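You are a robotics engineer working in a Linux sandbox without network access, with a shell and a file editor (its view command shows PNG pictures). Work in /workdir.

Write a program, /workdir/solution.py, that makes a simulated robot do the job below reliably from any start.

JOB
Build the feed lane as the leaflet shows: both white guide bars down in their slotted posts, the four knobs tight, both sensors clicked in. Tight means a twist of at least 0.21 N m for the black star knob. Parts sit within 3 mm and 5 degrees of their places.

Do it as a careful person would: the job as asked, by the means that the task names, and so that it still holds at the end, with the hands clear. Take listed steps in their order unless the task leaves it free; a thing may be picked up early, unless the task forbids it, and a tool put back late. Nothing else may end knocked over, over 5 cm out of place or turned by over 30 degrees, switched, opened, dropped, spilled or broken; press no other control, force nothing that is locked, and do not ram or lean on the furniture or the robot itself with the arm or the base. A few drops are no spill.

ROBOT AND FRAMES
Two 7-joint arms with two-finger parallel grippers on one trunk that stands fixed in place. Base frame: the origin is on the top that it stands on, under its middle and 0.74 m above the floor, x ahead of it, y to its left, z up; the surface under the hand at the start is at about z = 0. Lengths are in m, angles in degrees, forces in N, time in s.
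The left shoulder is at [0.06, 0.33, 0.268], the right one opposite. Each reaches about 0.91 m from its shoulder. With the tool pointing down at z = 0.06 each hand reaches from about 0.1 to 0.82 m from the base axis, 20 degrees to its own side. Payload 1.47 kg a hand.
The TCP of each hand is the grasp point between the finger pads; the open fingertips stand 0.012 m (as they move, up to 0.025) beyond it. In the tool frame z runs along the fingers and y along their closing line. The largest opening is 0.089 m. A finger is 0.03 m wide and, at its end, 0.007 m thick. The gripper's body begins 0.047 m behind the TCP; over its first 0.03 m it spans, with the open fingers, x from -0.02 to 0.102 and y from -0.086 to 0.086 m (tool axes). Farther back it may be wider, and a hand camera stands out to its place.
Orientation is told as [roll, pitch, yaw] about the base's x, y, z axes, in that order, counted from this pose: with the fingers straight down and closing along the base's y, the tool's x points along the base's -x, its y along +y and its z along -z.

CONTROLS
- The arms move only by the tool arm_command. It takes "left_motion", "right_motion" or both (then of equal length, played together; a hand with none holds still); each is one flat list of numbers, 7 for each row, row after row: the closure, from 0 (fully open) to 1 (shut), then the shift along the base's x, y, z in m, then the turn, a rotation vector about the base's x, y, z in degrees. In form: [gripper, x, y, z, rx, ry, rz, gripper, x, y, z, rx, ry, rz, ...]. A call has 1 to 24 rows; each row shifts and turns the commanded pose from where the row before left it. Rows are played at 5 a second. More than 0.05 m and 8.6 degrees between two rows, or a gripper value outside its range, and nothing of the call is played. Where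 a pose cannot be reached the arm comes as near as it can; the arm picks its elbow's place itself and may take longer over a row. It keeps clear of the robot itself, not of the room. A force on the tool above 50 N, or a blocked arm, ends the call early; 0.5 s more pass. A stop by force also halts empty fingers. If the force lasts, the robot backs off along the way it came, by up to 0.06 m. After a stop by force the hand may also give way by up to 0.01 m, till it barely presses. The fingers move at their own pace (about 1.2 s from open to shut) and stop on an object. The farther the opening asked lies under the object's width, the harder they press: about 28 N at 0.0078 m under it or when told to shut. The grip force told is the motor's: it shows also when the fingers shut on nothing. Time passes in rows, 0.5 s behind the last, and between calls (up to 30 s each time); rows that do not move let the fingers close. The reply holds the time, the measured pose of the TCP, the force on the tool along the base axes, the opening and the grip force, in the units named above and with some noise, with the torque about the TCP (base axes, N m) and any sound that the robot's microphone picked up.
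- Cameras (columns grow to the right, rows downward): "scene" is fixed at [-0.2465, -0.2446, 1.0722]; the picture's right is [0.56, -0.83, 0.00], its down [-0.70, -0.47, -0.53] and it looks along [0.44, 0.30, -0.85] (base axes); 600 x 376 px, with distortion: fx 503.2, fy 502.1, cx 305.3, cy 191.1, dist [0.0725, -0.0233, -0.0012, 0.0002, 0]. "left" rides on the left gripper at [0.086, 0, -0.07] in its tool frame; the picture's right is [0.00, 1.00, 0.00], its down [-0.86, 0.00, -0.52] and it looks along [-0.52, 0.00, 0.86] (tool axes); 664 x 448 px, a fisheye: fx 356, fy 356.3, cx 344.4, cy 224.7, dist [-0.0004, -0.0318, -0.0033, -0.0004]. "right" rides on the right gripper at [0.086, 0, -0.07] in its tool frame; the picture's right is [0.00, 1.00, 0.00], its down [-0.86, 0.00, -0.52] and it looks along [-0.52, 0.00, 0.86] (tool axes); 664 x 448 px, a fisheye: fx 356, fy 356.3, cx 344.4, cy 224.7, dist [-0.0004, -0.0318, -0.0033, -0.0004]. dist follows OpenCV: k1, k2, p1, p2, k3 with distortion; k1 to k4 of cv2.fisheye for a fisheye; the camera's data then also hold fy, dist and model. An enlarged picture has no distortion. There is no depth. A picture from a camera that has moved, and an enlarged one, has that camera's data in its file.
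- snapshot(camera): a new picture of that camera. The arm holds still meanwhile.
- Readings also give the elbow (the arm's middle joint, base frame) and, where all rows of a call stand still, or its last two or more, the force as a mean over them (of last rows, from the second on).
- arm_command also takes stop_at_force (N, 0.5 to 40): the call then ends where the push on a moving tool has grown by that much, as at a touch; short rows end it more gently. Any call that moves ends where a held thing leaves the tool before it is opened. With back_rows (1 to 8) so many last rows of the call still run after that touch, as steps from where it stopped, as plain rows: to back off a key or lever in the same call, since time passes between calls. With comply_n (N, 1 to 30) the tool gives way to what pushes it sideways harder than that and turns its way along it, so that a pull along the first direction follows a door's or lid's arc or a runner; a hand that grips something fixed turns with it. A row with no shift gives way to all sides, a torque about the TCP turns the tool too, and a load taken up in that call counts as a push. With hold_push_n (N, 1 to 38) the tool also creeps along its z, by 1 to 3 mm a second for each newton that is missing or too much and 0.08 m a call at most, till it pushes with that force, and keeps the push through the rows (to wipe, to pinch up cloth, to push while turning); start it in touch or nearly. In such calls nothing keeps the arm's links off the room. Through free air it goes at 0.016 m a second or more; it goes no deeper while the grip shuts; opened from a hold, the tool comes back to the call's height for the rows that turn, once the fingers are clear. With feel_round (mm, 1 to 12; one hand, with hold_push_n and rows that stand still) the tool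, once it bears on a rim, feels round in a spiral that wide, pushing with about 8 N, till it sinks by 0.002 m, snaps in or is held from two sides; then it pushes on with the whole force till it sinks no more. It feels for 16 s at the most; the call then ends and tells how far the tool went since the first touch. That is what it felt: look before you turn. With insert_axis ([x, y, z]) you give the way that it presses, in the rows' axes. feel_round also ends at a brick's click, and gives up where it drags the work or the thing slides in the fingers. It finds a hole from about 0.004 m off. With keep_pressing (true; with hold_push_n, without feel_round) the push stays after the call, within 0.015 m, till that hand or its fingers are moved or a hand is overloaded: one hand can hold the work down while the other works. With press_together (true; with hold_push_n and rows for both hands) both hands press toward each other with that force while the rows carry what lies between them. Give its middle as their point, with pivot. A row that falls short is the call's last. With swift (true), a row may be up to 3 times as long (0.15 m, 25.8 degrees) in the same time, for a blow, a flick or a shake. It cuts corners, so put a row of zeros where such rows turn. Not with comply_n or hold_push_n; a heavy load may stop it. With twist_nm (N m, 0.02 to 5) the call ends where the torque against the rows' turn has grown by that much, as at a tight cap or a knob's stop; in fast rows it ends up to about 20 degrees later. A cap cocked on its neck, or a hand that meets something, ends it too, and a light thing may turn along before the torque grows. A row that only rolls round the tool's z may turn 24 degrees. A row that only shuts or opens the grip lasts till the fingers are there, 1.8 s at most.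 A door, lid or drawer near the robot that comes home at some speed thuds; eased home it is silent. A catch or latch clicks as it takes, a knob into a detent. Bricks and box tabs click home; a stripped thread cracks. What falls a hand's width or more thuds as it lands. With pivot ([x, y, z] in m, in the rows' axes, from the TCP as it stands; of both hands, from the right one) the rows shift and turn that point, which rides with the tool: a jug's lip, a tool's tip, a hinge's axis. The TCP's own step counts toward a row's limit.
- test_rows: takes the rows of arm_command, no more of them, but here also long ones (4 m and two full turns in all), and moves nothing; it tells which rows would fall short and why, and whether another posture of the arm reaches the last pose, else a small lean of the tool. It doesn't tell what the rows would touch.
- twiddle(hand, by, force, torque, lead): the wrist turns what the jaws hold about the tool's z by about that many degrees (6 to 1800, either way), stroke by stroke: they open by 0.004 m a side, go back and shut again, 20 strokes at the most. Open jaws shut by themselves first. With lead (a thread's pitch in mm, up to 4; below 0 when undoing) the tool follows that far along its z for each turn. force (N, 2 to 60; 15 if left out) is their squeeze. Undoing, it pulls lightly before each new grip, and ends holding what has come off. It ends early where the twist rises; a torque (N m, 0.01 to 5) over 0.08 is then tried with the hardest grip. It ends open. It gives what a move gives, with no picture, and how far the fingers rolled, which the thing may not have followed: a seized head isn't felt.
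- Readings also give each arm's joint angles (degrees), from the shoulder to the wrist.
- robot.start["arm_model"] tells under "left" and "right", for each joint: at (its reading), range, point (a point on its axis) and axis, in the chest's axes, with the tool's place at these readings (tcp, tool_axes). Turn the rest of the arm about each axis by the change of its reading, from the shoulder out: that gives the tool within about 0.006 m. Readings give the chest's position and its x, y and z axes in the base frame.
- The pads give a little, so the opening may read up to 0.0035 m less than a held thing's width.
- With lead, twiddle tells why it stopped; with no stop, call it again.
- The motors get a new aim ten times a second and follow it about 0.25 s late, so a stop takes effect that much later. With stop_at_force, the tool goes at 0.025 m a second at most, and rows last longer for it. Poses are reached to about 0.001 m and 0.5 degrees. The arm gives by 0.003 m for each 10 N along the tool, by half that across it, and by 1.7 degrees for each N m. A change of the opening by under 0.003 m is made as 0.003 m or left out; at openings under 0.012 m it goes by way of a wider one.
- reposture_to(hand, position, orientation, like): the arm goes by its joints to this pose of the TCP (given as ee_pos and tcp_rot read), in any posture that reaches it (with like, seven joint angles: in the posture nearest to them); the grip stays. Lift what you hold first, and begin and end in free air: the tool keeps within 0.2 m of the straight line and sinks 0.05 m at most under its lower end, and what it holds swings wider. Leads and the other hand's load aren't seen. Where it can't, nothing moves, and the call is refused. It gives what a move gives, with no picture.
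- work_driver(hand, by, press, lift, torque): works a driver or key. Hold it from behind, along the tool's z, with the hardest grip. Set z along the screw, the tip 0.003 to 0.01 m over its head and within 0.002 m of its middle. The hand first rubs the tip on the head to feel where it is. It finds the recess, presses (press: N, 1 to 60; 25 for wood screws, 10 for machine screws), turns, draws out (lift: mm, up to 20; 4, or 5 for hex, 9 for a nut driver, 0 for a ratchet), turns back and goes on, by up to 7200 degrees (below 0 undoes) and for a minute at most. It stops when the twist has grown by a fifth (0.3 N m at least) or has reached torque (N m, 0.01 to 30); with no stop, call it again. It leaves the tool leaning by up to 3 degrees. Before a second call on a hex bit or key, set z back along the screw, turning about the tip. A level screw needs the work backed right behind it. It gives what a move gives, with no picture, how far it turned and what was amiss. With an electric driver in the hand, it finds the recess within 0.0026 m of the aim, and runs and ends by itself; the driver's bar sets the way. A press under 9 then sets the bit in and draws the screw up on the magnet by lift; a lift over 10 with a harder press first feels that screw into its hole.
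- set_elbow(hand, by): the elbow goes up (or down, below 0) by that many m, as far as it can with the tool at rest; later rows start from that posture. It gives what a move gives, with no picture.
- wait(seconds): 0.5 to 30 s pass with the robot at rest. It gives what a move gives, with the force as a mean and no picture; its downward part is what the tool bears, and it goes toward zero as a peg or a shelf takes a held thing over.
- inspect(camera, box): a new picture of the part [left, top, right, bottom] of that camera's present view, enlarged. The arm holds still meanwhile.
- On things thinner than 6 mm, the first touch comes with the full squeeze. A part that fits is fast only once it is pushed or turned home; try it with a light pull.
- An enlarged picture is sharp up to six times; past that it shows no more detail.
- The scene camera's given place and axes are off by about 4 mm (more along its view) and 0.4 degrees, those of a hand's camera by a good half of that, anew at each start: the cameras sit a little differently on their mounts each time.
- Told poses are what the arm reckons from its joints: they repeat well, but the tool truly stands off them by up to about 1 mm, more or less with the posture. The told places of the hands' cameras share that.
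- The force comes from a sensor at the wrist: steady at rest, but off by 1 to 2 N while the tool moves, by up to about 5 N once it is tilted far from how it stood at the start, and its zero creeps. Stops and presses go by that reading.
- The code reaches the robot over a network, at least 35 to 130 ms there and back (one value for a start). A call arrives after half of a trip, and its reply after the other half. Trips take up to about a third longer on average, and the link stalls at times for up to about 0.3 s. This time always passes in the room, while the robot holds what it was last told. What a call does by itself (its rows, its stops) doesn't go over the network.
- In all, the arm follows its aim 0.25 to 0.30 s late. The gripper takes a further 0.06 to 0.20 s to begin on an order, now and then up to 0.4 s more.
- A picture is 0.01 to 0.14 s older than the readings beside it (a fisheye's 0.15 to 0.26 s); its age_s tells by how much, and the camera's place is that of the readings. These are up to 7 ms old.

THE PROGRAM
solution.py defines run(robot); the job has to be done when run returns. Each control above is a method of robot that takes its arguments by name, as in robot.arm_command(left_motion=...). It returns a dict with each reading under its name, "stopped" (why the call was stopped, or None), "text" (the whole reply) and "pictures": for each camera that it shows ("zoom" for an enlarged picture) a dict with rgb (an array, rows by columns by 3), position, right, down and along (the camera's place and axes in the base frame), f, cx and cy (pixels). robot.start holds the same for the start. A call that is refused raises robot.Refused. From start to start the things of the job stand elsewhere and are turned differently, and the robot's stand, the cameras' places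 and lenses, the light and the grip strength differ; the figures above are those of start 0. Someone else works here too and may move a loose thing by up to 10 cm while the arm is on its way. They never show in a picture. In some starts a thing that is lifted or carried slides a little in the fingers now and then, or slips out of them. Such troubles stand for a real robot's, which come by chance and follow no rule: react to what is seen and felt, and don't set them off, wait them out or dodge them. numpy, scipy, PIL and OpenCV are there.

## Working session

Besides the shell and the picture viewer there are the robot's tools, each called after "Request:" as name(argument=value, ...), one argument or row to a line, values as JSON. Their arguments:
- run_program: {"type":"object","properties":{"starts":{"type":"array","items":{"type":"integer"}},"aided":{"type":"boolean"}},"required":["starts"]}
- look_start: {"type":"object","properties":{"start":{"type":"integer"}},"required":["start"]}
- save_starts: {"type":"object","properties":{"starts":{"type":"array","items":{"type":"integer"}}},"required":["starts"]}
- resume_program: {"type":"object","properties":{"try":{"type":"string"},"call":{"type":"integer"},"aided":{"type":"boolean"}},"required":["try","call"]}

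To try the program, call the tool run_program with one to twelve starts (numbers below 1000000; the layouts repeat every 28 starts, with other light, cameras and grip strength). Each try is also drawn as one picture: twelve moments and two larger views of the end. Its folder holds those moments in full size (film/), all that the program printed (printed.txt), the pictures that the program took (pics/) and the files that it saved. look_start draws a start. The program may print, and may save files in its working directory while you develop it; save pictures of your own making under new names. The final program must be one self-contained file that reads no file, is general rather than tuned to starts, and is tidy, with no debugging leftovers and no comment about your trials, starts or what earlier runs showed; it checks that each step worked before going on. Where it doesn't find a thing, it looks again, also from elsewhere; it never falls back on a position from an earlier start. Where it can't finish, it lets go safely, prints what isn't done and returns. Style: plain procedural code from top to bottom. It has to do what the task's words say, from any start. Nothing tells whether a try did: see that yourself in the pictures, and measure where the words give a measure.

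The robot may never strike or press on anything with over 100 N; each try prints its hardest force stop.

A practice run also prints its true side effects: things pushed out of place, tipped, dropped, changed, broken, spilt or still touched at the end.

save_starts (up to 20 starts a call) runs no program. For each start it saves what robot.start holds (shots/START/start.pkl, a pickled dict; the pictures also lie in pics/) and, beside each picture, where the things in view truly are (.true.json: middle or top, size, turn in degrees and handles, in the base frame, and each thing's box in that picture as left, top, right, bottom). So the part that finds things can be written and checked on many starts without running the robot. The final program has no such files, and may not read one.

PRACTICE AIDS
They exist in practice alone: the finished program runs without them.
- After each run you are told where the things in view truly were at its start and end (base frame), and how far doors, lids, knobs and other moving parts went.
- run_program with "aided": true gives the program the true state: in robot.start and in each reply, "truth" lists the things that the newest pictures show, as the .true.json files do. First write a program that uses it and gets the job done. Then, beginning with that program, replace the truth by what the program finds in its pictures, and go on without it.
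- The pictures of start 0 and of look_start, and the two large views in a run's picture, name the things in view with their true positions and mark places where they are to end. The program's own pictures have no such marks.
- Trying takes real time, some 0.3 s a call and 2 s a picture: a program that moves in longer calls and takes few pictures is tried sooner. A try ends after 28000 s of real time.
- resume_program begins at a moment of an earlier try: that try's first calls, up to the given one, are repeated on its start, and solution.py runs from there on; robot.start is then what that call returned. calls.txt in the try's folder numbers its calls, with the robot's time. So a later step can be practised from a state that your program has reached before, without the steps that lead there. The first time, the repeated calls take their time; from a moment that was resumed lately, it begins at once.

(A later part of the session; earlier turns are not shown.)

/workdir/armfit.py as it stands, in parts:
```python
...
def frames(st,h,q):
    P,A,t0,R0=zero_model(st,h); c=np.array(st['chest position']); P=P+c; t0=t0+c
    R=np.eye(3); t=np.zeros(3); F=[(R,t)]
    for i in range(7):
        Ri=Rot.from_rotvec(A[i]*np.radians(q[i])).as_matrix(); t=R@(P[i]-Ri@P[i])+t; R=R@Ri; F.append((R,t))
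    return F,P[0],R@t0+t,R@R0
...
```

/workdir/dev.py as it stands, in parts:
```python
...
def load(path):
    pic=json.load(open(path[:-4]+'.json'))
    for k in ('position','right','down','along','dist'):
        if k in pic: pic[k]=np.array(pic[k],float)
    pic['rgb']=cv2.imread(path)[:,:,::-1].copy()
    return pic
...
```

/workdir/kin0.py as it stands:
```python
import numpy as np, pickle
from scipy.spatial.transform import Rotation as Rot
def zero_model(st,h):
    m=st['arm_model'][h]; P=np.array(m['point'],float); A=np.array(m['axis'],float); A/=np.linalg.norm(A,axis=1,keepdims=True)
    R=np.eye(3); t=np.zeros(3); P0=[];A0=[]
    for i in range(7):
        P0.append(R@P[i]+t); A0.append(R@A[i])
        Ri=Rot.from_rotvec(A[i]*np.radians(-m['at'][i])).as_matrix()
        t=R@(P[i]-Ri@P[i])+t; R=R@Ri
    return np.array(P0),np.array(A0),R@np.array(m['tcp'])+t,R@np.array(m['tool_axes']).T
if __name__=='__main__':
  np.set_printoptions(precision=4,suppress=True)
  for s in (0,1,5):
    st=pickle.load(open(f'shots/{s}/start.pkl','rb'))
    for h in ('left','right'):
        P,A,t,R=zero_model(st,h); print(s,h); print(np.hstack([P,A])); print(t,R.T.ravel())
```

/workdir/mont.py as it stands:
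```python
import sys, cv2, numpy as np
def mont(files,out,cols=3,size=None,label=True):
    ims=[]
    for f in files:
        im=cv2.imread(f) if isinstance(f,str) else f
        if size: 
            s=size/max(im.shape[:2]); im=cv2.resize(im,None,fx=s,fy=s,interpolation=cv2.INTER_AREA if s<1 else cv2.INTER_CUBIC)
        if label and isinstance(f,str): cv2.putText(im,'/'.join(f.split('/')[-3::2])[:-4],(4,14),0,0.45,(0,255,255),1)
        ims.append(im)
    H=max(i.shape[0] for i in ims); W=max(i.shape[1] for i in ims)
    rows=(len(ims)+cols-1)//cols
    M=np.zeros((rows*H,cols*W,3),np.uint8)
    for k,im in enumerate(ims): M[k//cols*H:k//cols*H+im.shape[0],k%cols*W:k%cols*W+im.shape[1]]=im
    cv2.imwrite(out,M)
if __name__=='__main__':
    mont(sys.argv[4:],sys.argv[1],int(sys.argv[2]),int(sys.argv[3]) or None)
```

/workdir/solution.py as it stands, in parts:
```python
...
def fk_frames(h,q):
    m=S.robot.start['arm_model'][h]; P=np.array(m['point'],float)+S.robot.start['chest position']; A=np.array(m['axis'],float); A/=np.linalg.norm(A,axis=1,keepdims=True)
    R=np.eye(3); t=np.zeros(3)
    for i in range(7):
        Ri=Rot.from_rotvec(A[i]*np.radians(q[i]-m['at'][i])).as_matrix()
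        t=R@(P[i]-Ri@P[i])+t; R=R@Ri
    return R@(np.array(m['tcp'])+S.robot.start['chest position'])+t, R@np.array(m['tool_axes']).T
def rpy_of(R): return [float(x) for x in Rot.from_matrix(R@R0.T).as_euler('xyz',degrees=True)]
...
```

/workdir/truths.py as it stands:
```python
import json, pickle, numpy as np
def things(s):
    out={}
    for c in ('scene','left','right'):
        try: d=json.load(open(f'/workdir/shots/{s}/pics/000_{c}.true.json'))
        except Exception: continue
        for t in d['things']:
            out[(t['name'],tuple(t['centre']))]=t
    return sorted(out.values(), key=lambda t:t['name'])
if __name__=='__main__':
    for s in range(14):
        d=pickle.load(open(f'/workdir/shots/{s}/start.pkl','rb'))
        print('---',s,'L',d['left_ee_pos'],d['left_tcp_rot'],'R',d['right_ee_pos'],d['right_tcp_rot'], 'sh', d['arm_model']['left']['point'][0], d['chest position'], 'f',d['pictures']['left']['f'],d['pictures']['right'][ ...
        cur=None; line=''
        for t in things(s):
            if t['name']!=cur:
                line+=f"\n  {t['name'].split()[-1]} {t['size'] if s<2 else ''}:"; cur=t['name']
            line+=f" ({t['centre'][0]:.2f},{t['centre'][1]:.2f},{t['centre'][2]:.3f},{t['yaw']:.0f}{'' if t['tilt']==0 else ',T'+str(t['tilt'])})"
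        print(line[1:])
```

Request:
run_program(
  starts=[4],
)

```text
start 4: the program ran to its end; ended at 48 s after 27 calls; force stops 0; side effects: none; picture: runs/008_start4/film.png
truly, at the start (base frame, m): green slide strip middle [0.41, -0.189, 0.008], turned -90.0 degrees; white guide bar middle [0.438, 0.009, 0.05], turned -2.0 degrees; blue bridge middle [0.141, -0.014, 0.006], turned -25.0 degrees; green slide strip middle [0.452, -0.18, 0.008], turned -89.0 degrees; white guide bar middle [0.252, -0.48, 0.05], turned 2.0 degrees; blue bridge middle [0.373, -0.614, 0.006], turned -43.0 degrees; slotted post middle [0.137, 0.217, 0.052], turned -90.0 degrees; slotted post middle [0.511, 0.215, 0.052], turned -36.0 degrees; slotted post middle [0.082, -0.559, 0.052], turned -174.0 degrees; slotted post middle [0.245, -0.624, 0.052], turned -140.0 degrees; red stop block middle [0.537, 0.151, 0.028], turned 111.0 degrees; orange sensor middle [0.564, -0.687, 0.013], turned -27.0 degrees; orange sensor middle [0.56, -0.544, 0.013], turned -47.0 degrees; black star knob middle [0.376, 0.071, 0.012], turned 115.0 degrees; black star knob middle [0.379, 0.202, 0.012], turned -121.0 degrees; black star knob middle [0.223, -0.706, 0.012], turned 2.0 degrees
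truly, at the end (base frame, m): green slide strip middle [0.41, -0.189, 0.008], turned -90.0 degrees; white guide bar middle [0.438, 0.009, 0.05], turned -2.0 degrees; blue bridge middle [0.141, -0.014, 0.006], turned -25.0 degrees; green slide strip middle [0.452, -0.18, 0.008], turned -89.0 degrees; white guide bar middle [0.252, -0.48, 0.05], turned 2.0 degrees; blue bridge middle [0.373, -0.614, 0.006], turned -43.0 degrees; slotted post middle [0.137, 0.217, 0.052], turned -90.0 degrees; slotted post middle [0.511, 0.215, 0.052], turned -36.0 degrees; slotted post middle [0.082, -0.559, 0.052], turned -174.0 degrees; slotted post middle [0.245, -0.624, 0.052], turned -140.0 degrees; red stop block middle [0.537, 0.151, 0.028], turned 111.0 degrees; orange sensor middle [0.564, -0.687, 0.013], turned -27.0 degrees; orange sensor middle [0.56, -0.544, 0.013], turned -47.0 degrees; black star knob middle [0.376, 0.071, 0.012], turned 115.0 degrees; black star knob middle [0.379, 0.202, 0.012], turned -121.0 degrees; black star knob middle [0.223, -0.706, 0.012], turned 2.0 degrees
59.8, 120.1, 40.0, 79.9, 0.0]
still [-49.8, -30.0, 59.8, 120.1, 40.0, 79.9, 0.0]
[0.4307 0.1163 0.2349] [13.4, -2.7, -177.8] 23.6 [-50.1, -28.3, 64.2, 126.4, 41.4, 71.7, -1.5] [0.4304, 0.1159, 0.235]
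[0.4307 0.1163 0.2849] [13.4, -2.7, -177.8] 24.6 [-48.2, -28.9, 58.9, 120.4, 39.0, 79.0, 0.8] [0.431, 0.1167, 0.2851]
[0.5307 0.1163 0.2849] [13.4, -2.7, -177.8] 25.9 [-93.3, -18.7, 102.3, 101.2, 32.8, 76.9, 3.8] [0.5308, 0.1157, 0.2848]
[0.4307 0.1163 0.2849] [13.4, -2.7, -177.8] 27.1 [-46.9, -28.0, 58.1, 120.6, 38.1, 78.3, 1.4] [0.4305, 0.1171, 0.2846]
0.03 28.6 None [-4.0, -14.1, 24.6, 122.2, 20.6, 69.4, 15.4] [0.0371, 0.3068, 0.564] clock: 28.6 chest axes: [[1.0, 0.0, 0.0], [0.0, 1.0, 0.0], [0.0, 0.0, 1.0]]
-0.03 30.1 None [-47.3, -28.0, 58.4, 120.4, 38.0, 78.7, 1.3] [0.0161, 0.2159, 0.5402] clock: 30.1 chest axes: [[1.0, 0.0, 0.0], [0.0, 1.0, 0.0], [0.0, 0.0, 1.0]]
-0.1 31.4 None [-73.2, -59.1, 61.9, 116.9, 61.8, 103.9, -16.0] [0.035, 0.088, 0.44] clock: 31.4 chest axes: [[1.0, 0.0, 0.0], [0.0, 1.0, 0.0], [0.0, 0.0, 1.0]]
0.2 33.5 None [5.0, -13.2, 16.6, 122.3, 18.4, 68.6, 17.3] [0.041, 0.3169, 0.5648] clock: 33.5 chest axes: [[1.0, 0.0, 0.0], [0.0, 1.0, 0.0], [0.0, 0.0, 1.0]]
RP left [0, -40, 0, 140, 0, 80, 0] -> 34.8 None [-0.1, -40.2, -0.1, 140.1, 0.1, 79.9, 0.0] [0.3382, 0.3306, 0.2964] [0.1, 0.2, -179.8]
RP left [0, -20, 0, 150, 170, -20, 0] -> 38.9 None [3.3, -20.1, -1.5, 150.3, 165.6, -20.3, 5.3] [0.3802, 0.3576, 0.1507] [9.0, -29.2, -11.1]
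RP left [0, -20, 0, 150, 170, 20, 0] -> 40.4 None [-0.5, -20.0, 0.5, 149.9, 169.6, 19.7, 0.9] [0.5271, 0.3278, 0.2449] [20.1, -68.2, -25.2]
RP left [0, -20, 0, 150, 90, 20, 0] -> 42.8 None [0.9, -20.1, -0.7, 150.0, 89.9, 19.4, 0.1] [0.5186, 0.3173, 0.2348] [51.7, -12.6, -105.4]
RP refused left [0.05390271 0.58313915 0.41241834] [6.4080301419382115, -0.4339622212125813, -92.355927054259] [100, 40, 170, 120, 0, 100, 0] it found no way there; nothing moved
RP left [30, -20, -30, 120, 10, 80, 0] -> 45.1 None [31.3, -20.3, -31.0, 120.1, 9.5, 79.9, 0.4] [0.4378, 0.2893, 0.3245] [19.6, -2.9, 179.7]
RP left [33, -20, -30, 120, 10, 80, 0] -> 46.0 None [32.5, -20.1, -29.5, 120.1, 10.1, 80.0, 0.1] [0.4349, 0.2695, 0.3243] [19.6, -2.9, 176.9]
RP left [36, -20, -33, 120, 10, 80, 0] -> 46.8 None [32.6, -19.5, -30.3, 120.1, 11.1, 80.2, -1.3] [0.4352, 0.2693, 0.3215] [20.6, -3.3, 176.3]
RP left [46, -20, -43, 120, 10, 80, 0] -> 47.8 None [45.3, -19.9, -42.6, 120.0, 10.4, 80.1, -0.3] [0.4368, 0.2674, 0.3098] [23.5, -5.5, 175.7]
```

```bash
cd /workdir; head -12 runs/008_start4/printed.txt; cat > iktest.py <<'EOF'
from armfit import *
np.set_printoptions(precision=1,suppress=True,linewidth=200)
st=pickle.load(open('shots/4/start.pkl','rb'))
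def fkj(h,q):
    P,A,t0,R0=zero_model(st,h); F,sh,tcp,Rt=frames(st,h,q); P=P+st['chest position']
    J=np.zeros((6,7))
    for i in range(7):
        a=F[i][0]@A[i]; p=F[i][0]@P[i]+F[i][1]; J[:3,i]=np.cross(a,tcp-p); J[3:,i]=a
    return tcp,Rt,J
def track(h,q0,q1,n=30,W=np.ones(7)):
    p0,R0,_=fkj(h,q0); p1,R1,_=fkj(h,q1); rv=Rot.from_matrix(R1@R0.T).as_rotvec(); q=np.array(q0,float)
    for s in np.linspace(0,1,n+1)[1:]:
        for _ in range(2):
            p,R,J=fkj(h,q); e=np.r_[p0+s*(p1-p0)-p,Rot.from_matrix(Rot.from_rotvec(rv*s).as_matrix()@R0@R.T).as_rotvec()]
            q+=np.degrees(W*(np.linalg.pinv(J*W)@e))
    return q
for h,q0,q1 in pickle.load(open('runs/008_start4/iklog.pkl','rb')):
    print(np.array(q0),np.array(q1),track(h,q0,q1))
EOF
python3 iktest.py
```

```text
RP left [0, -20, 0, 120, 0, 80, 0] -> 3.2 None [2.2, -19.9, -2.0, 119.9, -0.4, 80.2, 0.4] [0.4358, 0.3302, 0.3318] [0.2, -0.1, 180.0]
RP left [0, -20, 0, 120, 0, 80, 0] -> 4.0 None [2.2, -20.0, -1.9, 119.9, -0.5, 80.1, 0.3] [0.4357, 0.33, 0.3314] [0.2, -0.1, 179.8]
[0.45, 0.1, 0.3] [0, 0, 150] 6.6 [15.9, -5.5, 13.8, 111.1, 1.2, 73.9, -0.4] [0.4513, 0.1012, 0.3]
[0.3, 0.0, 0.2] [0, 0, 90] 8.8 [30.6, -10.7, 22.8, 132.4, 4.5, 57.6, -39.6] [0.2988, -0.0008, 0.1998]
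[0.3, 0.33, 0.2] [0, 0, 170] 12.4 [-2.5, -47.9, 2.2, 159.9, 2.0, 68.0, -11.7] [0.3003, 0.3293, 0.1999]
[0.3, 0.33, 0.35] [0, 0, 170] 13.8 [-2.5, -46.7, 1.6, 134.7, 1.1, 91.7, -11.3] [0.2995, 0.3296, 0.3499]
RP left [-50, -30, 60, 120, 40, 80, 0] -> 16.5 None [-51.9, -31.9, 60.7, 120.0, 41.7, 81.2, -1.3] [0.4307, 0.1164, 0.285] [13.4, -2.7, -177.8]
RP left [-50, -30, 60, 120, 40, 80, 0] -> 17.4 None [-49.7, -30.0, 59.7, 120.1, 40.0, 79.9, 0.0] [0.4307, 0.1163, 0.2849] [13.4, -2.7, -177.8]
still [-49.8, -30.0, 59.8, 120.1, 40.0, 79.9, 0.0]
still [-49.8, -30.0, 59.8, 120.1, 40.0, 79.9, 0.0]
[0.4307 0.1163 0.2349] [13.4, -2.7, -177.8] 23.6 [-50.1, -28.3, 64.2, 126.4, 41.4, 71.7, -1.5] [0.4304, 0.1159, 0.235]
[0.4307 0.1163 0.2849] [13.4, -2.7, -177.8] 24.6 [-48.2, -28.9, 58.9, 120.4, 39.0, 79.0, 0.8] [0.431, 0.1167, 0.2851]
[  2.2 -20.   -1.9 119.9  -0.5  80.1   0.3] [ 15.9  -5.5  13.8 111.1   1.2  73.9  -0.4] [ 16.   -5.5  13.7 111.1   1.2  73.9  -0.4]
[ 15.9  -5.5  13.8 111.1   1.2  73.9  -0.4] [ 30.6 -10.7  22.8 132.4   4.5  57.6 -39.6] [ 30.7 -10.7  22.7 132.4   4.5  57.6 -39.6]
[ 30.6 -10.7  22.8 132.4   4.5  57.6 -39.6] [ -2.5 -47.9   2.2 159.9   2.   68.  -11.7] [ -1.5 -47.9   1.3 159.9   1.3  68.  -11. ]
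[ -2.5 -47.9   2.2 159.9   2.   68.  -11.7] [ -2.5 -46.7   1.6 134.7   1.1  91.7 -11.3] [ -2.8 -46.7   1.8 134.7   1.2  91.7 -11.5]
[-49.8 -30.   59.8 120.1  40.   79.9   0. ] [-50.1 -28.3  64.2 126.4  41.4  71.7  -1.5] [-50.9 -29.   64.6 126.3  42.   72.2  -2. ]
[-50.1 -28.3  64.2 126.4  41.4  71.7  -1.5] [-48.2 -28.9  58.9 120.4  39.   79.    0.8] [-49.  -29.5  59.3 120.3  39.6  79.4   0.4]
[-48.2 -28.9  58.9 120.4  39.   79.    0.8] [-93.3 -18.7 102.3 101.2  32.8  76.9   3.8] [-94.  -17.7 103.6 101.3  31.7  76.4   4.5]
[-93.3 -18.7 102.3 101.2  32.8  76.9   3.8] [-46.9 -28.   58.1 120.6  38.1  78.3   1.4] [-48.  -28.8  58.7 120.5  38.8  78.8   0.8]
```

```bash
cd /workdir; mkdir -p src
cat > src/a_geom.py <<'EOF'
"""Builds the feed lane: finds the plate and the parts with the hand cameras, then fits
strips, stop block, posts, guide bars, bridges, knobs and sensors in the leaflet's order."""
import time
from types import SimpleNamespace

import cv2
import numpy as np
from scipy import ndimage
from scipy.spatial.transform import Rotation

HANDS = ("left", "right")
cell = SimpleNamespace()        # the robot, its last reply and all that is known about the bench
inv, norm = np.linalg.inv, np.linalg.norm


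# ------------------------------------------------------------------ poses (4 x 4 matrices)

def pose(shift=(0, 0, 0), turn=(0, 0, 0)):
    """A pose from a shift (m) and a rotation vector (degrees)."""
    T = np.eye(4)
    T[:3, :3] = Rotation.from_rotvec(turn, degrees=True).as_matrix()
    T[:3, 3] = shift
    return T


def flat(x=0.0, y=0.0, z=0.0, yaw=0.0):
    return pose((x, y, z), (0, 0, yaw))


def carry(T, points):
    return np.asarray(points) @ T[:3, :3].T + T[:3, 3]


def turn_between(A, B):
    """The rotation vector (base axes, degrees) that turns A into B."""
    return Rotation.from_matrix(B[:3, :3] @ A[:3, :3].T).as_rotvec(degrees=True)


def apart(A, B):
    return norm(B[:3, 3] - A[:3, 3]), norm(turn_between(A, B))


def nudged(T, shift=(0, 0, 0), turn=(0, 0, 0)):
    """T shifted along, and turned on the spot about, the base axes."""
    N = pose(turn=turn) @ T
    N[:3, 3] = T[:3, 3] + shift
    return N


def raised(T, height):
    return nudged(T, (0, 0, height))


def between(A, B, step, angle):
    """Poses on the straight way from A (left out) to B."""
    shift, turn = B[:3, 3] - A[:3, 3], turn_between(A, B)
    n = int(max(1, np.ceil(norm(shift) / step), np.ceil(norm(turn) / angle)))
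    return [nudged(A, shift * k / n, turn * k / n) for k in range(1, n + 1)]


def unit(v):
    return v / np.maximum(norm(v, axis=-1, keepdims=True), 1e-12)


DOWN = pose(turn=(0, 180, 0))   # the tool at orientation [0, 0, 0]
EOF
cat > src/b_arm.py <<'EOF'


# ------------------------------------------------------------------ the robot's shape

# Capsules (link, end, end, radius) with all joints at zero; x, inward, z from the shoulder.
ARM_CAPSULES = [
    (0, (0, 0, -0.22), (0, 0, 0), 0.047),
    (2, (0, 0.03, 0), (0, 0.076, 0), 0.048),
    (2, (0, 0.076, 0), (0, 0.076, 0.105), 0.048),
    (2, (0, 0.076, 0.105), (0, 0, 0.11), 0.047),
    (2, (0, 0, 0.11), (0, 0, 0.19), 0.046),
    (3, (0, 0, 0.19), (0.025, 0.028, 0.27), 0.045),
    (3, (0.0525, 0.028, 0.293), (0.0525, -0.03, 0.293), 0.044),
    (4, (0.0525, -0.075, 0.293), (-0.025, -0.072, 0.375), 0.042),
    (4, (-0.025, -0.072, 0.375), (-0.025, 0, 0.38), 0.042),
    (4, (-0.025, 0, 0.38), (-0.025, 0, 0.48), 0.041),
    (5, (-0.025, 0, 0.48), (-0.025, -0.06, 0.56), 0.034),
    (5, (-0.025, -0.06, 0.59), (-0.025, -0.055, 0.6355), 0.036),
    (6, (-0.025, 0, 0.6355), (-0.101, 0, 0.66), 0.041),
    (6, (-0.101, 0, 0.645), (-0.101, 0, 0.725), 0.040)]
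# The camera mast between the arms, in the base frame.
MAST_CAPSULES = [((0, 0, 0), (0, 0, 0.02), 0.056), ((0, 0, 0.05), (0, 0, 0.08), 0.04),
                 ((-0.085, 0, 0.105), (0.055, 0, 0.105), 0.033), ((0, 0, 0.12), (-0.16, 0, 0.73), 0.022),
                 ((-0.16, 0, 0.73), (-0.16, 0, 0.85), 0.022), ((-0.13, -0.04, 0.84), (-0.13, 0.04, 0.84), 0.055)]
# The gripper's housing and camera as spheres (x, y, z, radius) in the tool frame.
HOUSING = np.array([(0, 0, -0.128, 0.041), (0, 0.016, -0.097, 0.035), (0, -0.016, -0.097, 0.035),
                    (0, -0.033, -0.067, 0.023), (0, -0.011, -0.067, 0.023), (0, 0.011, -0.067, 0.023),
                    (0, 0.033, -0.067, 0.023), (-0.045, 0, -0.105, 0.025), (0.06, 0, -0.105, 0.013),
                    (0.089, 0, -0.077, 0.021)])
FULL_GAP = 0.0888
PAIRS_APART = {0: 4, 2: 5, 3: 6, 4: 7}      # link: the first later link that can meet it


def beads(a, b, radius):
    points = np.linspace(a, b, int(np.ceil(norm(np.subtract(a, b)) / (0.8 * radius))) + 1)
    return np.c_[points, np.full(len(points), radius)]


def tip_reach(gap):
    """How far the fingertips stand beyond the TCP; the fingers swing on 55 mm links."""
    return np.sqrt(0.055 ** 2 - (gap / 2 - 0.009) ** 2) - 0.0302


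def finger_spheres(gap):
    tip = tip_reach(gap)
    rows = [(x, r, back, r) for back, r, xs in ((0.0035, 0.0035, (-0.012, -0.004, 0.004, 0.012)),
                                                (0.010, 0.005, (-0.011, 0, 0.011)),
                                                (0.019, 0.007, (-0.009, 0, 0.009)),
                                                (0.031, 0.0095, (-0.007, 0.007)),
                                                (0.045, 0.013, (-0.004, 0.004))) for x in xs]
    rows += [(0, 0.024, 0.062, 0.016), (0, 0.024, 0.083, 0.016)]
    return np.array([(x, side * (gap / 2 + out), tip - back, r) for x, out, back, r in rows for side in (-1, 1)])


def build_arm(hand):
    """Joint axes, tool and body spheres of one arm, with all joints turned back to zero."""
    told = cell.robot.start["arm_model"][hand]
    chest = np.array(cell.robot.start["chest position"])
    T, points, axes = np.eye(4), [], []
    for point, axis, angle in zip(told["point"] + chest, unit(np.array(told["axis"])), told["at"]):
        points.append(carry(T, point))
        axes.append(T[:3, :3] @ axis)
        T = T @ pose(point, -angle * axis) @ pose(-point)
    tool = pose(told["tcp"] + chest)
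    tool[:3, :3] = Rotation.from_matrix(np.array(told["tool_axes"]).T).as_matrix()
    mirror = np.array([1, -np.sign(points[0][1]), 1])
    groups = [(link, beads(points[0] + mirror * a, points[0] + mirror * b, r)) for link, a, b, r in ARM_CAPSULES]
    return SimpleNamespace(points=np.array(points), axes=np.array(axes), tool=T @ tool,
                           limits=np.array(told["range"], float), spheres=np.vstack([s for _, s in groups]),
                           links=np.concatenate([[link] * len(s) for link, s in groups]))


def link_poses(hand, Q):
    """How each link has moved from its zero place, for postures Q (n x 7, degrees)."""
    arm, a = cell.arms[hand], np.radians(Q)[..., None, None]
    K = np.cross(np.eye(3), arm.axes[:, None])
    steps = np.tile(np.eye(4), (len(Q), 8, 1, 1))
    R = np.eye(3) + np.sin(a) * K + (1 - np.cos(a)) * (K @ K)
    steps[:, 1:, :3, :3] = R
    steps[:, 1:, :3, 3] = arm.points - (R @ arm.points[..., None])[..., 0]
    for k in range(2, 8):
        steps[:, k] = steps[:, k - 1] @ steps[:, k]
    return steps


def tool_poses(hand, Q):
    return link_poses(hand, np.atleast_2d(Q))[:, 7] @ cell.arms[hand].tool


def step_toward(hand, Q, T, damping):
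    """One least-norm step of postures Q toward tool pose T, and the error before it."""
    arm, links = cell.arms[hand], link_poses(hand, Q)
    tool = links[:, 7] @ arm.tool
    axes = (links[:, :7, :3, :3] @ arm.axes[..., None])[..., 0]
    points = (links[:, :7, :3, :3] @ arm.points[..., None])[..., 0] + links[:, :7, :3, 3]
    J = np.concatenate([np.cross(axes, tool[:, None, :3, 3] - points), 0.3 * axes], axis=2)
    error = np.c_[T[:3, 3] - tool[:, :3, 3],
                  0.3 * Rotation.from_matrix(T[:3, :3] @ tool[:, :3, :3].transpose(0, 2, 1)).as_rotvec()]
    pull = np.linalg.solve(J.transpose(0, 2, 1) @ J + damping ** 2 * np.eye(6), error[..., None])
    step = np.degrees((J @ pull)[..., 0])
    return step / np.maximum(1, np.abs(step).max(axis=1, keepdims=True) / 25), norm(error, axis=1)


def postures_for(hand, T, count):
    """Postures that reach tool pose T: from the present one and from scattered ones."""
    arm = cell.arms[hand]
    low, high = arm.limits[:, 0] + 5, arm.limits[:, 1] - 5
    reach = T[:3, 3] - arm.points[0]
    facing = np.degrees(np.arctan2(reach[1], reach[0])) * arm.axes[0, 2]
    Q = np.array([facing, -10, 0, 115, 0, 70, 0]) + cell.rng.normal(size=(count, 7)) * (35, 30, 35, 25, 25, 25, 90)
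    Q[count // 2:] = cell.rng.uniform((-175, -100, -175, 60, -175, -60, -175), (175, 60, 175, 175, 175, 120, 175),
                                      (count - count // 2, 7))
    Q[0] = joints(hand)
    for damping in [0.05] * 16 + [0.01] * 14:
        step, error = step_toward(hand, Q, T, damping)
        Q += step
        Q[:, ::2] = (Q[:, ::2] + 180) % 360 - 180
        Q[:, 1::2] = np.clip(Q[:, 1::2], low[1::2], high[1::2])
    return Q[(error < 5e-4) & (Q >= low).all(axis=1) & (Q <= high).all(axis=1) & (Q[:, 3] > 30)]


def follow(hand, Q, poses):
    """The postures that the arm takes along straight moves through the poses (steps x n x 7),
    and for which of the starting postures Q that goes smoothly."""
    limits = cell.arms[hand].limits
    way, smooth = [Q], np.ones(len(Q), bool)
    for A, B in zip(poses, poses[1:]):
        for T in between(A, B, 0.012, 6):
            before = Q
            for _ in range(2):
                step, error = step_toward(hand, Q, T, 0.004)
                Q = Q + step
            smooth &= (error < 0.002) & (np.abs(Q - before).max(axis=1) < 14) & (Q[:, 3] > 29)
            smooth &= ((Q > limits[:, 0] + 3) & (Q < limits[:, 1] - 3)).all(axis=1)
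            way.append(Q)
    return np.array(way), smooth


def hand_spheres(gap, load=None):
    """The gripper, and what it holds, as spheres in the tool frame."""
    return np.vstack([HOUSING, finger_spheres(gap)] + ([] if load is None else [load]))


def body_spheres(hand, Q, gripper):
    """Middles (n x spheres x 3), radii and link numbers of the whole arm in postures Q."""
    arm, links = cell.arms[hand], link_poses(hand, Q)
    local = np.vstack([arm.spheres[:, :3], carry(arm.tool, gripper[:, :3])])
    owner = np.r_[arm.links, np.full(len(gripper), 7)]
    middles = np.empty((len(Q), len(local), 3))
    for k in np.unique(owner):
        middles[:, owner == k] = local[owner == k] @ links[:, k, :3, :3].transpose(0, 2, 1) + links[:, k, None, :3, 3]
    return middles, np.r_[arm.spheres[:, 3], gripper[:, 3]], owner


def present_spheres(hand):
    middles, radii, owner = body_spheres(hand, joints(hand)[None], present_gripper(hand))
    return np.c_[middles[0], radii], owner


def sphere_gap(A, ra, B, rb):
    squared = (A ** 2).sum(-1)[..., :, None] + (B ** 2).sum(-1)[..., None, :] - 2 * A @ np.swapaxes(B, -1, -2)
    return (np.sqrt(np.maximum(squared, 0)) - ra[:, None] - rb).min(axis=(-1, -2))


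def box_gaps(points, boxes):
    """Signed distance from each point to the nearest of the boxes, each a (pose, half sizes)."""
    gaps = np.full(points.shape[:-1], 1.0)
    for T, half in boxes:
        near = np.abs(points[..., 2] - T[2, 3]) < np.abs(T[2, :3]) @ half + 0.12
        if near.any():
            d = np.abs((points[near] - T[:3, 3]) @ T[:3, :3]) - half
            gaps[near] = np.minimum(gaps[near], norm(np.maximum(d, 0), axis=-1) + np.minimum(d.max(axis=-1), 0))
    return gaps


def room_gaps(points, boxes):
    """Distance to the walls, the bench top and the boxes."""
    return np.minimum.reduce([cell.wall_x - points[..., 0], points[..., 1] - cell.wall_y, points[..., 2],
                              box_gaps(points, boxes)])


def clearances(hand, Q, gripper, boxes, others):
    """Room to spare in postures Q: of the links and of the hand to the surroundings, and of both
    to the robot itself. `others` are the spheres of the mast and the other arm."""
    middles, radii, owner = body_spheres(hand, Q, gripper)
    free = room_gaps(middles, boxes) - radii
    moving = owner > 0
    own = [sphere_gap(middles[:, moving], radii[moving], others[:, :3], others[:, 3])]
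    for link, later in PAIRS_APART.items():
        own.append(sphere_gap(middles[:, owner == link], radii[owner == link],
                              middles[:, owner >= later], radii[owner >= later]))
    return free[:, moving & (owner < 7)].min(axis=1), free[:, owner == 7].min(axis=1), np.min(own, axis=0)
EOF
cat > src/c_move.py <<'EOF'


# ------------------------------------------------------------------ moving

LINK_ROOM, SELF_ROOM, TRAVEL_ROOM = 0.018, 0.014, 0.02
PARKINGS = np.array([(0, -20, 0, 105, 0, 95, 0), (-45, -20, 0, 105, 0, 95, 0), (-85, -20, 0, 105, 0, 95, 0),
                     (0, -25, 0, 60, 0, 100, 0), (20, -20, -20, 40, 0, 60, 0), (60, -18, -60, 35, 0, 30, 0),
                     (90, -40, 0, 45, 0, 45, 0), (100, 15, 70, 40, 0, 45, 0), (160, 25, 0, 50, 0, 60, 0)], float)


class Trouble(Exception):
    """A step did not go as planned."""


def other(hand):
    return HANDS[hand == "left"]


def joints(hand):
    return np.array(cell.reply[hand + "_joint angles"], float)


def tcp(hand):
    T = pose(cell.reply[hand + "_ee_pos"])
    T[:3, :3] = Rotation.from_euler("xyz", cell.reply[hand + "_tcp_rot"], degrees=True).as_matrix() @ DOWN[:3, :3]
    return T


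def finger_gap(hand):
    return cell.reply[hand + "_finger_gap"]


def force(hand):
    return np.array(cell.reply.get(hand + "_mean force", cell.reply[hand + "_wrist_force"]), float)


def call(control, **arguments):
    """Runs a control that gives readings, and tells why it was stopped, if it was."""
    try:
        cell.reply = getattr(cell.robot, control)(**arguments)
    except cell.robot.Refused as refusal:
        raise Trouble(f"{control} was refused: {refusal}") from None
    return cell.reply["stopped"]


def rows_through(hand, poses, step, angle):
    rows, A = [], tcp(hand)
    for B in poses:
        for T in between(A, B, step, angle):
            rows.append([cell.closure[hand], *(T[:3, 3] - A[:3, 3]), *turn_between(A, T)])
            A = T
    return rows


def play(hand, rows, **options):
    """Plays rows, and tells why they were stopped, if they were."""
    for first in range(0, len(rows), 24):
        stopped = call("arm_command", **{hand + "_motion": np.ravel(rows[first:first + 24]).tolist()}, **options)
        if stopped:
            return stopped
    return None


def still(hand, count=1):
    return [[cell.closure[hand], 0, 0, 0, 0, 0, 0]] * count


def glide(hand, *poses, step=0.03):
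    """Straight moves through free air."""
    stopped = play(hand, rows_through(hand, poses, step, 8) + still(hand))
    if stopped or apart(tcp(hand), poses[-1])[0] > 0.006:
        raise Trouble(stopped or "the arm fell short of its aim")


def settle(hand, T):
    """A short move to T, corrected until the tool is there."""
    for _ in range(3):
        glide(hand, T, step=0.015)
        distance, angle = apart(tcp(hand), T)
        if distance < 0.0003 and angle < 0.2:
            break


def set_gap(hand, gap):
    cell.closure[hand] = float(np.clip(1 - gap / FULL_GAP, 0, 1))
    play(hand, still(hand))


def other_spheres(hand, movable=False):
    """The mast and the other arm; of an arm that may yet make way, only its column."""
    spheres, owner = present_spheres(other(hand))
    return np.vstack([cell.mast, spheres[owner == 0] if movable else spheres])


def plan_moves(hand, poses, gripper, boxes, near=None, hand_room=0.002, count=48):
    """Postures for straight moves through the poses (steps x 7), clear of everything, or None."""
    middles = np.array([carry(T, gripper[:, :3]) for T in poses])
    wrists = [carry(T, (0, 0, -0.247)) - cell.arms[hand].points[0] for T in poses]
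    if (room_gaps(middles, boxes) - gripper[:, 3]).min() < hand_room or norm(wrists, axis=1).max() > 0.725:
        return None
    Q = postures_for(hand, poses[0], count)
    others = other_spheres(hand, movable=True)
    if len(Q):
        links, _, own = clearances(hand, Q, gripper, boxes, others)
        Q = Q[(links > LINK_ROOM) & (own > SELF_ROOM)]
    if not len(Q):
        return None
    ways, smooth = follow(hand, Q, poses)
    ways = ways[:, smooth].transpose(1, 0, 2)
    if not len(ways):
        return None
    links, grip, own = (c.reshape(len(ways), -1).min(axis=1)
                        for c in clearances(hand, ways.reshape(-1, 7), gripper, boxes, others))
    travel = np.abs(ways[:, 0] - (joints(hand) if near is None else near)) @ (1, 1, 1, 1, 1.5, 1, 0.3)
    limits = cell.arms[hand].limits
    spare = np.minimum(ways - limits[:, 0], limits[:, 1] - ways).min(axis=(1, 2))
    cost = (travel / 100 + np.abs(ways[:, 0, [2, 4]]).sum(axis=1) / 150 - 40 * np.minimum(links, 0.06)
            - 80 * np.minimum(own, 0.04) - np.minimum(spare, 15) / 10)
    cost[(links < LINK_ROOM) | (own < SELF_ROOM) | (grip < hand_room)] = np.inf
    return ways[np.argmin(cost)] if np.isfinite(cost.min()) else None


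def joint_line(a, b):
    return np.linspace(a, b, int(np.abs((b - a) * (1, 1, 1, 1, 0.7, 0.7, 0.5)).max() / 2.5) + 2)


def plan_travel(hand, goal):
    """A clear way by the joints to posture `goal`: straight, else by two trees that grow together."""
    start, gripper, boxes, others = joints(hand), present_gripper(hand), obstacles(), other_spheres(hand)
    ends = np.array([start, goal])
    at_ends = np.array(clearances(hand, ends, gripper, boxes, others)) - 0.003
    wanted = np.array([[LINK_ROOM + 0.008], [TRAVEL_ROOM], [SELF_ROOM + 0.006]])
    slant = np.degrees(np.arccos(np.clip(-tool_poses(hand, ends)[:, 2, 2], -1, 1))).max()
    most_slant = slant + 50 if cell.held[hand] else 181

    def clear(Q):
        from_ends = np.abs(Q[:, None] - ends).max(axis=2)
        needed = np.minimum(wanted, (at_ends[:, None] + 0.001 * from_ends).min(axis=2))
        upright = -tool_poses(hand, Q)[:, 2, 2] > np.cos(np.radians(min(most_slant, 180))) - 1e-6
        return (np.array(clearances(hand, Q, gripper, boxes, others)) >= needed).all(axis=0) & upright

    def grow(tree, target):
        nearest = min(range(len(tree)), key=lambda k: norm((tree[k][0] - target)[:6]))
        line = joint_line(tree[nearest][0], target)
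        good = int(np.cumprod(clear(line)).sum())
        if good == len(line) or good > 4:
            tree.append((line[-1] if good == len(line) else line[good - 3], nearest))
        return good == len(line)

    def branch(tree):
        k, way = len(tree) - 1, []
        while k is not None:
            way.append(tree[k][0])
            k = tree[k][1]
        return way

    trees, limits = ([(start, None)], [(goal, None)]), cell.arms[hand].limits
    if clear(joint_line(start, goal)).all():
        return [goal]
    for attempt in range(700):
        a, b = trees[attempt % 2], trees[1 - attempt % 2]
        sample = start + cell.rng.uniform() * (goal - start) + cell.rng.normal(size=7) * min(12 + attempt / 3, 70)
        size = len(a)
        grow(a, np.clip(sample, np.maximum(limits[:, 0] + 6, (-180, -180, -180, 32, -180, -180, -180)), limits[:, 1] - 6))
        if len(a) > size and grow(b, a[-1][0]):
            way = branch(trees[0])[::-1] + branch(trees[1])[1:]
            break
    else:
        raise Trouble("no clear way for the arm")
    for _ in range(2):
        points = np.vstack([way[0]] + [np.linspace(p, q, 5)[1:] for p, q in zip(way, way[1:])])
        k, way = 0, [points[0]]
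        while k < len(points) - 1:
            k = next(j for j in range(len(points) - 1, k, -1)
                     if j == k + 1 or clear(joint_line(points[k], points[j])).all())
            way.append(points[k])
        way.reverse()
    return way[1:]


def reposture(hand, posture):
    T = tool_poses(hand, posture)[0]
    angles = Rotation.from_matrix(T[:3, :3] @ DOWN[:3, :3].T).as_euler("xyz", degrees=True)
    stopped = call("reposture_to", hand=hand, position=T[:3, 3].tolist(), orientation=angles.tolist(),
                   like=posture.tolist())
    if stopped:
        raise Trouble(stopped)


def travel(hand, goal):
    """Takes the arm to a posture in legs short enough for it to keep to the planned way."""
    for _ in range(4):
        for corner in plan_travel(hand, goal):
            start = joints(hand)
            legs = int(np.abs((corner - start) * (1, 1, 1, 1, 0.7, 0.7, 0.35)).max() / 50) + 1
            strayed = False
            for posture in np.linspace(start, corner, legs + 1)[1:]:
                reposture(hand, posture)
                strayed = posture_error(hand, posture) > 0.03
                if strayed:
                    break
            if strayed:
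                break
        if posture_error(hand, goal) < 0.012:
            return
    if posture_error(hand, goal) > 0.05:
        raise Trouble("the arm did not take the planned posture")


def posture_error(hand, posture):
    """How far any part of the arm is from where that posture would have it."""
    middles = body_spheres(hand, np.array([joints(hand), posture]), HOUSING)[0]
    return norm(middles[0] - middles[1], axis=1).max()


def make_way(hand, way):
    """Parks the other arm if it stands near the postures that this one is about to take."""
    idle, gripper = other(hand), present_gripper(hand)
    middles, radii, owner = body_spheres(hand, np.vstack([joint_line(joints(hand), way[0])[::3], way[::2]]), gripper)
    swept, radii = middles[:, owner > 0].reshape(-1, 3), np.tile(radii[owner > 0], len(middles))
    Q = np.vstack([joints(idle), PARKINGS])
    Q[:, 6] = Q[0, 6]
    parked, sizes, owner = body_spheres(idle, Q, present_gripper(idle))
    room = np.array([sphere_gap(p[owner > 0], sizes[owner > 0], swept, radii) for p in parked])
    cost = np.abs(Q - Q[0]).sum(axis=1) / 200 - 100 * np.minimum(room, 0.06)
    cost[1:][np.min(clearances(idle, Q[1:], present_gripper(idle), obstacles(), other_spheres(idle)), axis=0) < 0.025] = np.inf
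    if np.argmin(cost) > 0:
        travel(idle, Q[np.argmin(cost)])


def go_to(hand, way):
    """Brings the arm to the first posture of planned moves."""
    make_way(hand, way)
    travel(hand, way[0])
EOF
cat > src/z_tmp.py <<'EOF'


def present_gripper(hand):
    return hand_spheres(finger_gap(hand))
def obstacles():
    return cell.fixed
def setup(robot):
    cell.robot, cell.reply, cell.rng = robot, robot.start, np.random.default_rng(0)
    cell.arms = {hand: build_arm(hand) for hand in HANDS}
    cell.mast = np.vstack([beads(*c) for c in MAST_CAPSULES])
    cell.closure = {hand: 0.0 for hand in HANDS}
    cell.held = {hand: None for hand in HANDS}
    cell.wall_x, cell.wall_y = 0.69, -0.5
    cell.fixed=[]
EOF
cat > build.sh <<'EOF'
#!/bin/bash
cd /workdir; cat src/[a-z]_*.py > lib.py; cat lib.py "$@" > solution.py
EOF
chmod +x build.sh
cat > e6.py <<'EOF'
import pickle, re
def run(robot):
    setup(robot); cell.wall_x, cell.wall_y = 0.74, -0.9
    cell.fixed=[(flat(0.3,-0.2,0.07),np.array([0.5,0.7,0.07])),(flat(0.62,-0.2,0.15),np.array([0.1,0.23,0.15]))]
    h='left'; log=[]
    travel('right',PARKINGS[8]); print('parked',joints('right'))
    set_gap(h,0.045)
    rng=np.random.default_rng(1)
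    for q in ([0,-20,0,120,0,80,0],[60,-30,-30,130,-20,80,0],[0,0,0,150,160,-20,0],[0,-10,0,160,90,30,0],[-60,-50,40,150,30,70,40]):
        q=np.array(q,float)
        try: travel(h,q)
        except Trouble as e: print('trouble',q,e); continue
        print(q,joints(h),cell.reply['clock'])
        T0=tcp(h)
        for k in range(45):
            tgt=[(0.06,0.33),(0.06,0.33),(0,0),(0.06,-0.33)][k%4]
            p=np.array([tgt[0]+rng.normal()*0.06,tgt[1]+rng.normal()*0.06,rng.uniform(0.03,0.3)])
            # stepwise rows so that the first failing row is known
            d=p-T0[:3,3]; turn=np.array([0,0,rng.uniform(-90,90)])+rng.normal(size=3)*10
            rows=[[0.5,*(d/24),*(turn/24)]]*24
            r=robot.test_rows(left_motion=np.ravel(rows).tolist())
            log.append((joints(h),joints('right'),T0,d,turn,r['text']))
    pickle.dump(log,open('selflog.pkl','wb'))
    travel(h,np.array([30,-20,0,120,0,80,0.]))
    T0=tcp(h)
    for d in ([0.0005,0,0],[0.001,0,0],[0,0,0],[0,0.002,0],[0,0,-0.01],[0.02,0.02,0],[0,0,0]):
        T=nudged(T0,d); out=[]
        for k in range(3):
            glide(h,T,step=0.015); out.append((np.round((tcp(h)[:3,3]-T[:3,3])*1000,1).tolist(),np.round(turn_between(T,tcp(h)),2).tolist()))
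        print(d,out)
EOF
./build.sh e6.py
```

```text
(no output)
```

Request:
run_program(
  starts=[4],
)

```text
start 4: the program ran to its end; ended at 76 s after 273 calls; force stops 0; side effects: none; picture: runs/009_start4/film.png
truly, at the start (base frame, m): green slide strip middle [0.41, -0.189, 0.008], turned -90.0 degrees; white guide bar middle [0.438, 0.009, 0.05], turned -2.0 degrees; blue bridge middle [0.141, -0.014, 0.006], turned -25.0 degrees; green slide strip middle [0.452, -0.18, 0.008], turned -89.0 degrees; white guide bar middle [0.252, -0.48, 0.05], turned 2.0 degrees; blue bridge middle [0.373, -0.614, 0.006], turned -43.0 degrees; slotted post middle [0.137, 0.217, 0.052], turned -90.0 degrees; slotted post middle [0.511, 0.215, 0.052], turned -36.0 degrees; slotted post middle [0.082, -0.559, 0.052], turned -174.0 degrees; slotted post middle [0.245, -0.624, 0.052], turned -140.0 degrees; red stop block middle [0.537, 0.151, 0.028], turned 111.0 degrees; orange sensor middle [0.564, -0.687, 0.013], turned -27.0 degrees; orange sensor middle [0.56, -0.544, 0.013], turned -47.0 degrees; black star knob middle [0.376, 0.071, 0.012], turned 115.0 degrees; black star knob middle [0.379, 0.202, 0.012], turned -121.0 degrees; black star knob middle [0.223, -0.706, 0.012], turned 2.0 degrees
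truly, at the end (base frame, m): green slide strip middle [0.41, -0.189, 0.008], turned -90.0 degrees; white guide bar middle [0.438, 0.009, 0.05], turned -2.0 degrees; blue bridge middle [0.141, -0.014, 0.006], turned -25.0 degrees; green slide strip middle [0.452, -0.18, 0.008], turned -89.0 degrees; white guide bar middle [0.252, -0.48, 0.05], turned 2.0 degrees; blue bridge middle [0.373, -0.614, 0.006], turned -43.0 degrees; slotted post middle [0.137, 0.217, 0.052], turned -90.0 degrees; slotted post middle [0.511, 0.215, 0.052], turned -36.0 degrees; slotted post middle [0.082, -0.559, 0.052], turned -174.0 degrees; slotted post middle [0.245, -0.624, 0.052], turned -140.0 degrees; red stop block middle [0.537, 0.151, 0.028], turned 111.0 degrees; orange sensor middle [0.564, -0.687, 0.013], turned -27.0 degrees; orange sensor middle [0.56, -0.544, 0.013], turned -47.0 degrees; black star knob middle [0.376, 0.071, 0.012], turned 115.0 degrees; black star knob middle [0.379, 0.202, 0.012], turned -121.0 degrees; black star knob middle [0.223, -0.706, 0.012], turned 2.0 degrees
parked [158.   24.8   3.3  50.3  -1.8  59.8   0.6]
[  0. -20.   0. 120.   0.  80.   0.] [  2.  -19.9  -1.9 120.   -0.3  80.    0.4] 22.1
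[ 60. -30. -30. 130. -20.  80.   0.] [ 57.  -29.1 -27.7 130.  -18.7  79.6  -1.3] 26.6
[  0.   0.   0. 150. 160. -20.   0.] [ 4.200e+00 -1.000e-01 -4.200e+00  1.502e+02  1.598e+02 -1.980e+01
  2.000e-01] 37.6
[  0. -10.   0. 160.  90.  30.   0.] [  1.  -10.1  -1.1 160.   89.7  29.9   0.2] 42.9
[-60. -50.  40. 150.  30.  70.  40.] [-57.5 -48.7  38.2 150.3  28.2  68.9  41.5] 49.9
[0.0005, 0, 0] [([-1.2, -0.3, -0.3], [0.0, -0.0, 0.2]), ([1.0, 0.1, -0.6], [0.0, -0.0, 0.2]), ([0.3, -0.4, 0.5], [0.0, -0.0, -0.3])]
[0.001, 0, 0] [([-1.1, 0.4, 0.3], [0.0, -0.0, 0.2]), ([0.6, 0.0, -0.6], [0.0, -0.0, 0.2]), ([0.5, 0.1, 0.4], [0.0, -0.0, -0.3])]
[0, 0, 0] [([-0.9, -0.3, 0.3], [0.0, -0.0, -0.3]), ([0.0, 0.3, -0.8], [0.0, -0.0, 0.2]), ([0.7, -0.3, 0.2], [0.0, -0.0, 0.2])]
[0, 0.002, 0] [([-0.3, 0.1, 0.0], [0.0, -0.0, 0.2]), ([-0.3, 0.1, 0.0], [0.0, -0.0, -0.3]), ([-0.3, 0.1, 0.0], [0.0, -0.0, -0.3])]
[0, 0, -0.01] [([0.6, -0.3, 0.1], [0.0, -0.0, 0.2]), ([0.0, 0.6, 0.1], [0.0, -0.0, 0.2]), ([-0.1, -0.8, 0.0], [0.0, -0.0, 0.2])]
[0.02, 0.02, 0] [([-0.1, 0.4, 0.1], [0.0, -0.0, -0.3]), ([-0.2, 0.3, 0.1], [0.0, -0.0, -0.3]), ([0.7, -0.5, -0.9], [0.0, -0.0, 0.2])]
[0, 0, 0] [([-0.5, 0.0, 0.3], [0.0, -0.0, 0.2]), ([-0.3, 0.1, 0.3], [0.0, -0.0, 0.2]), ([0.6, -0.6, 0.4], [0.0, -0.0, -0.3])]
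```

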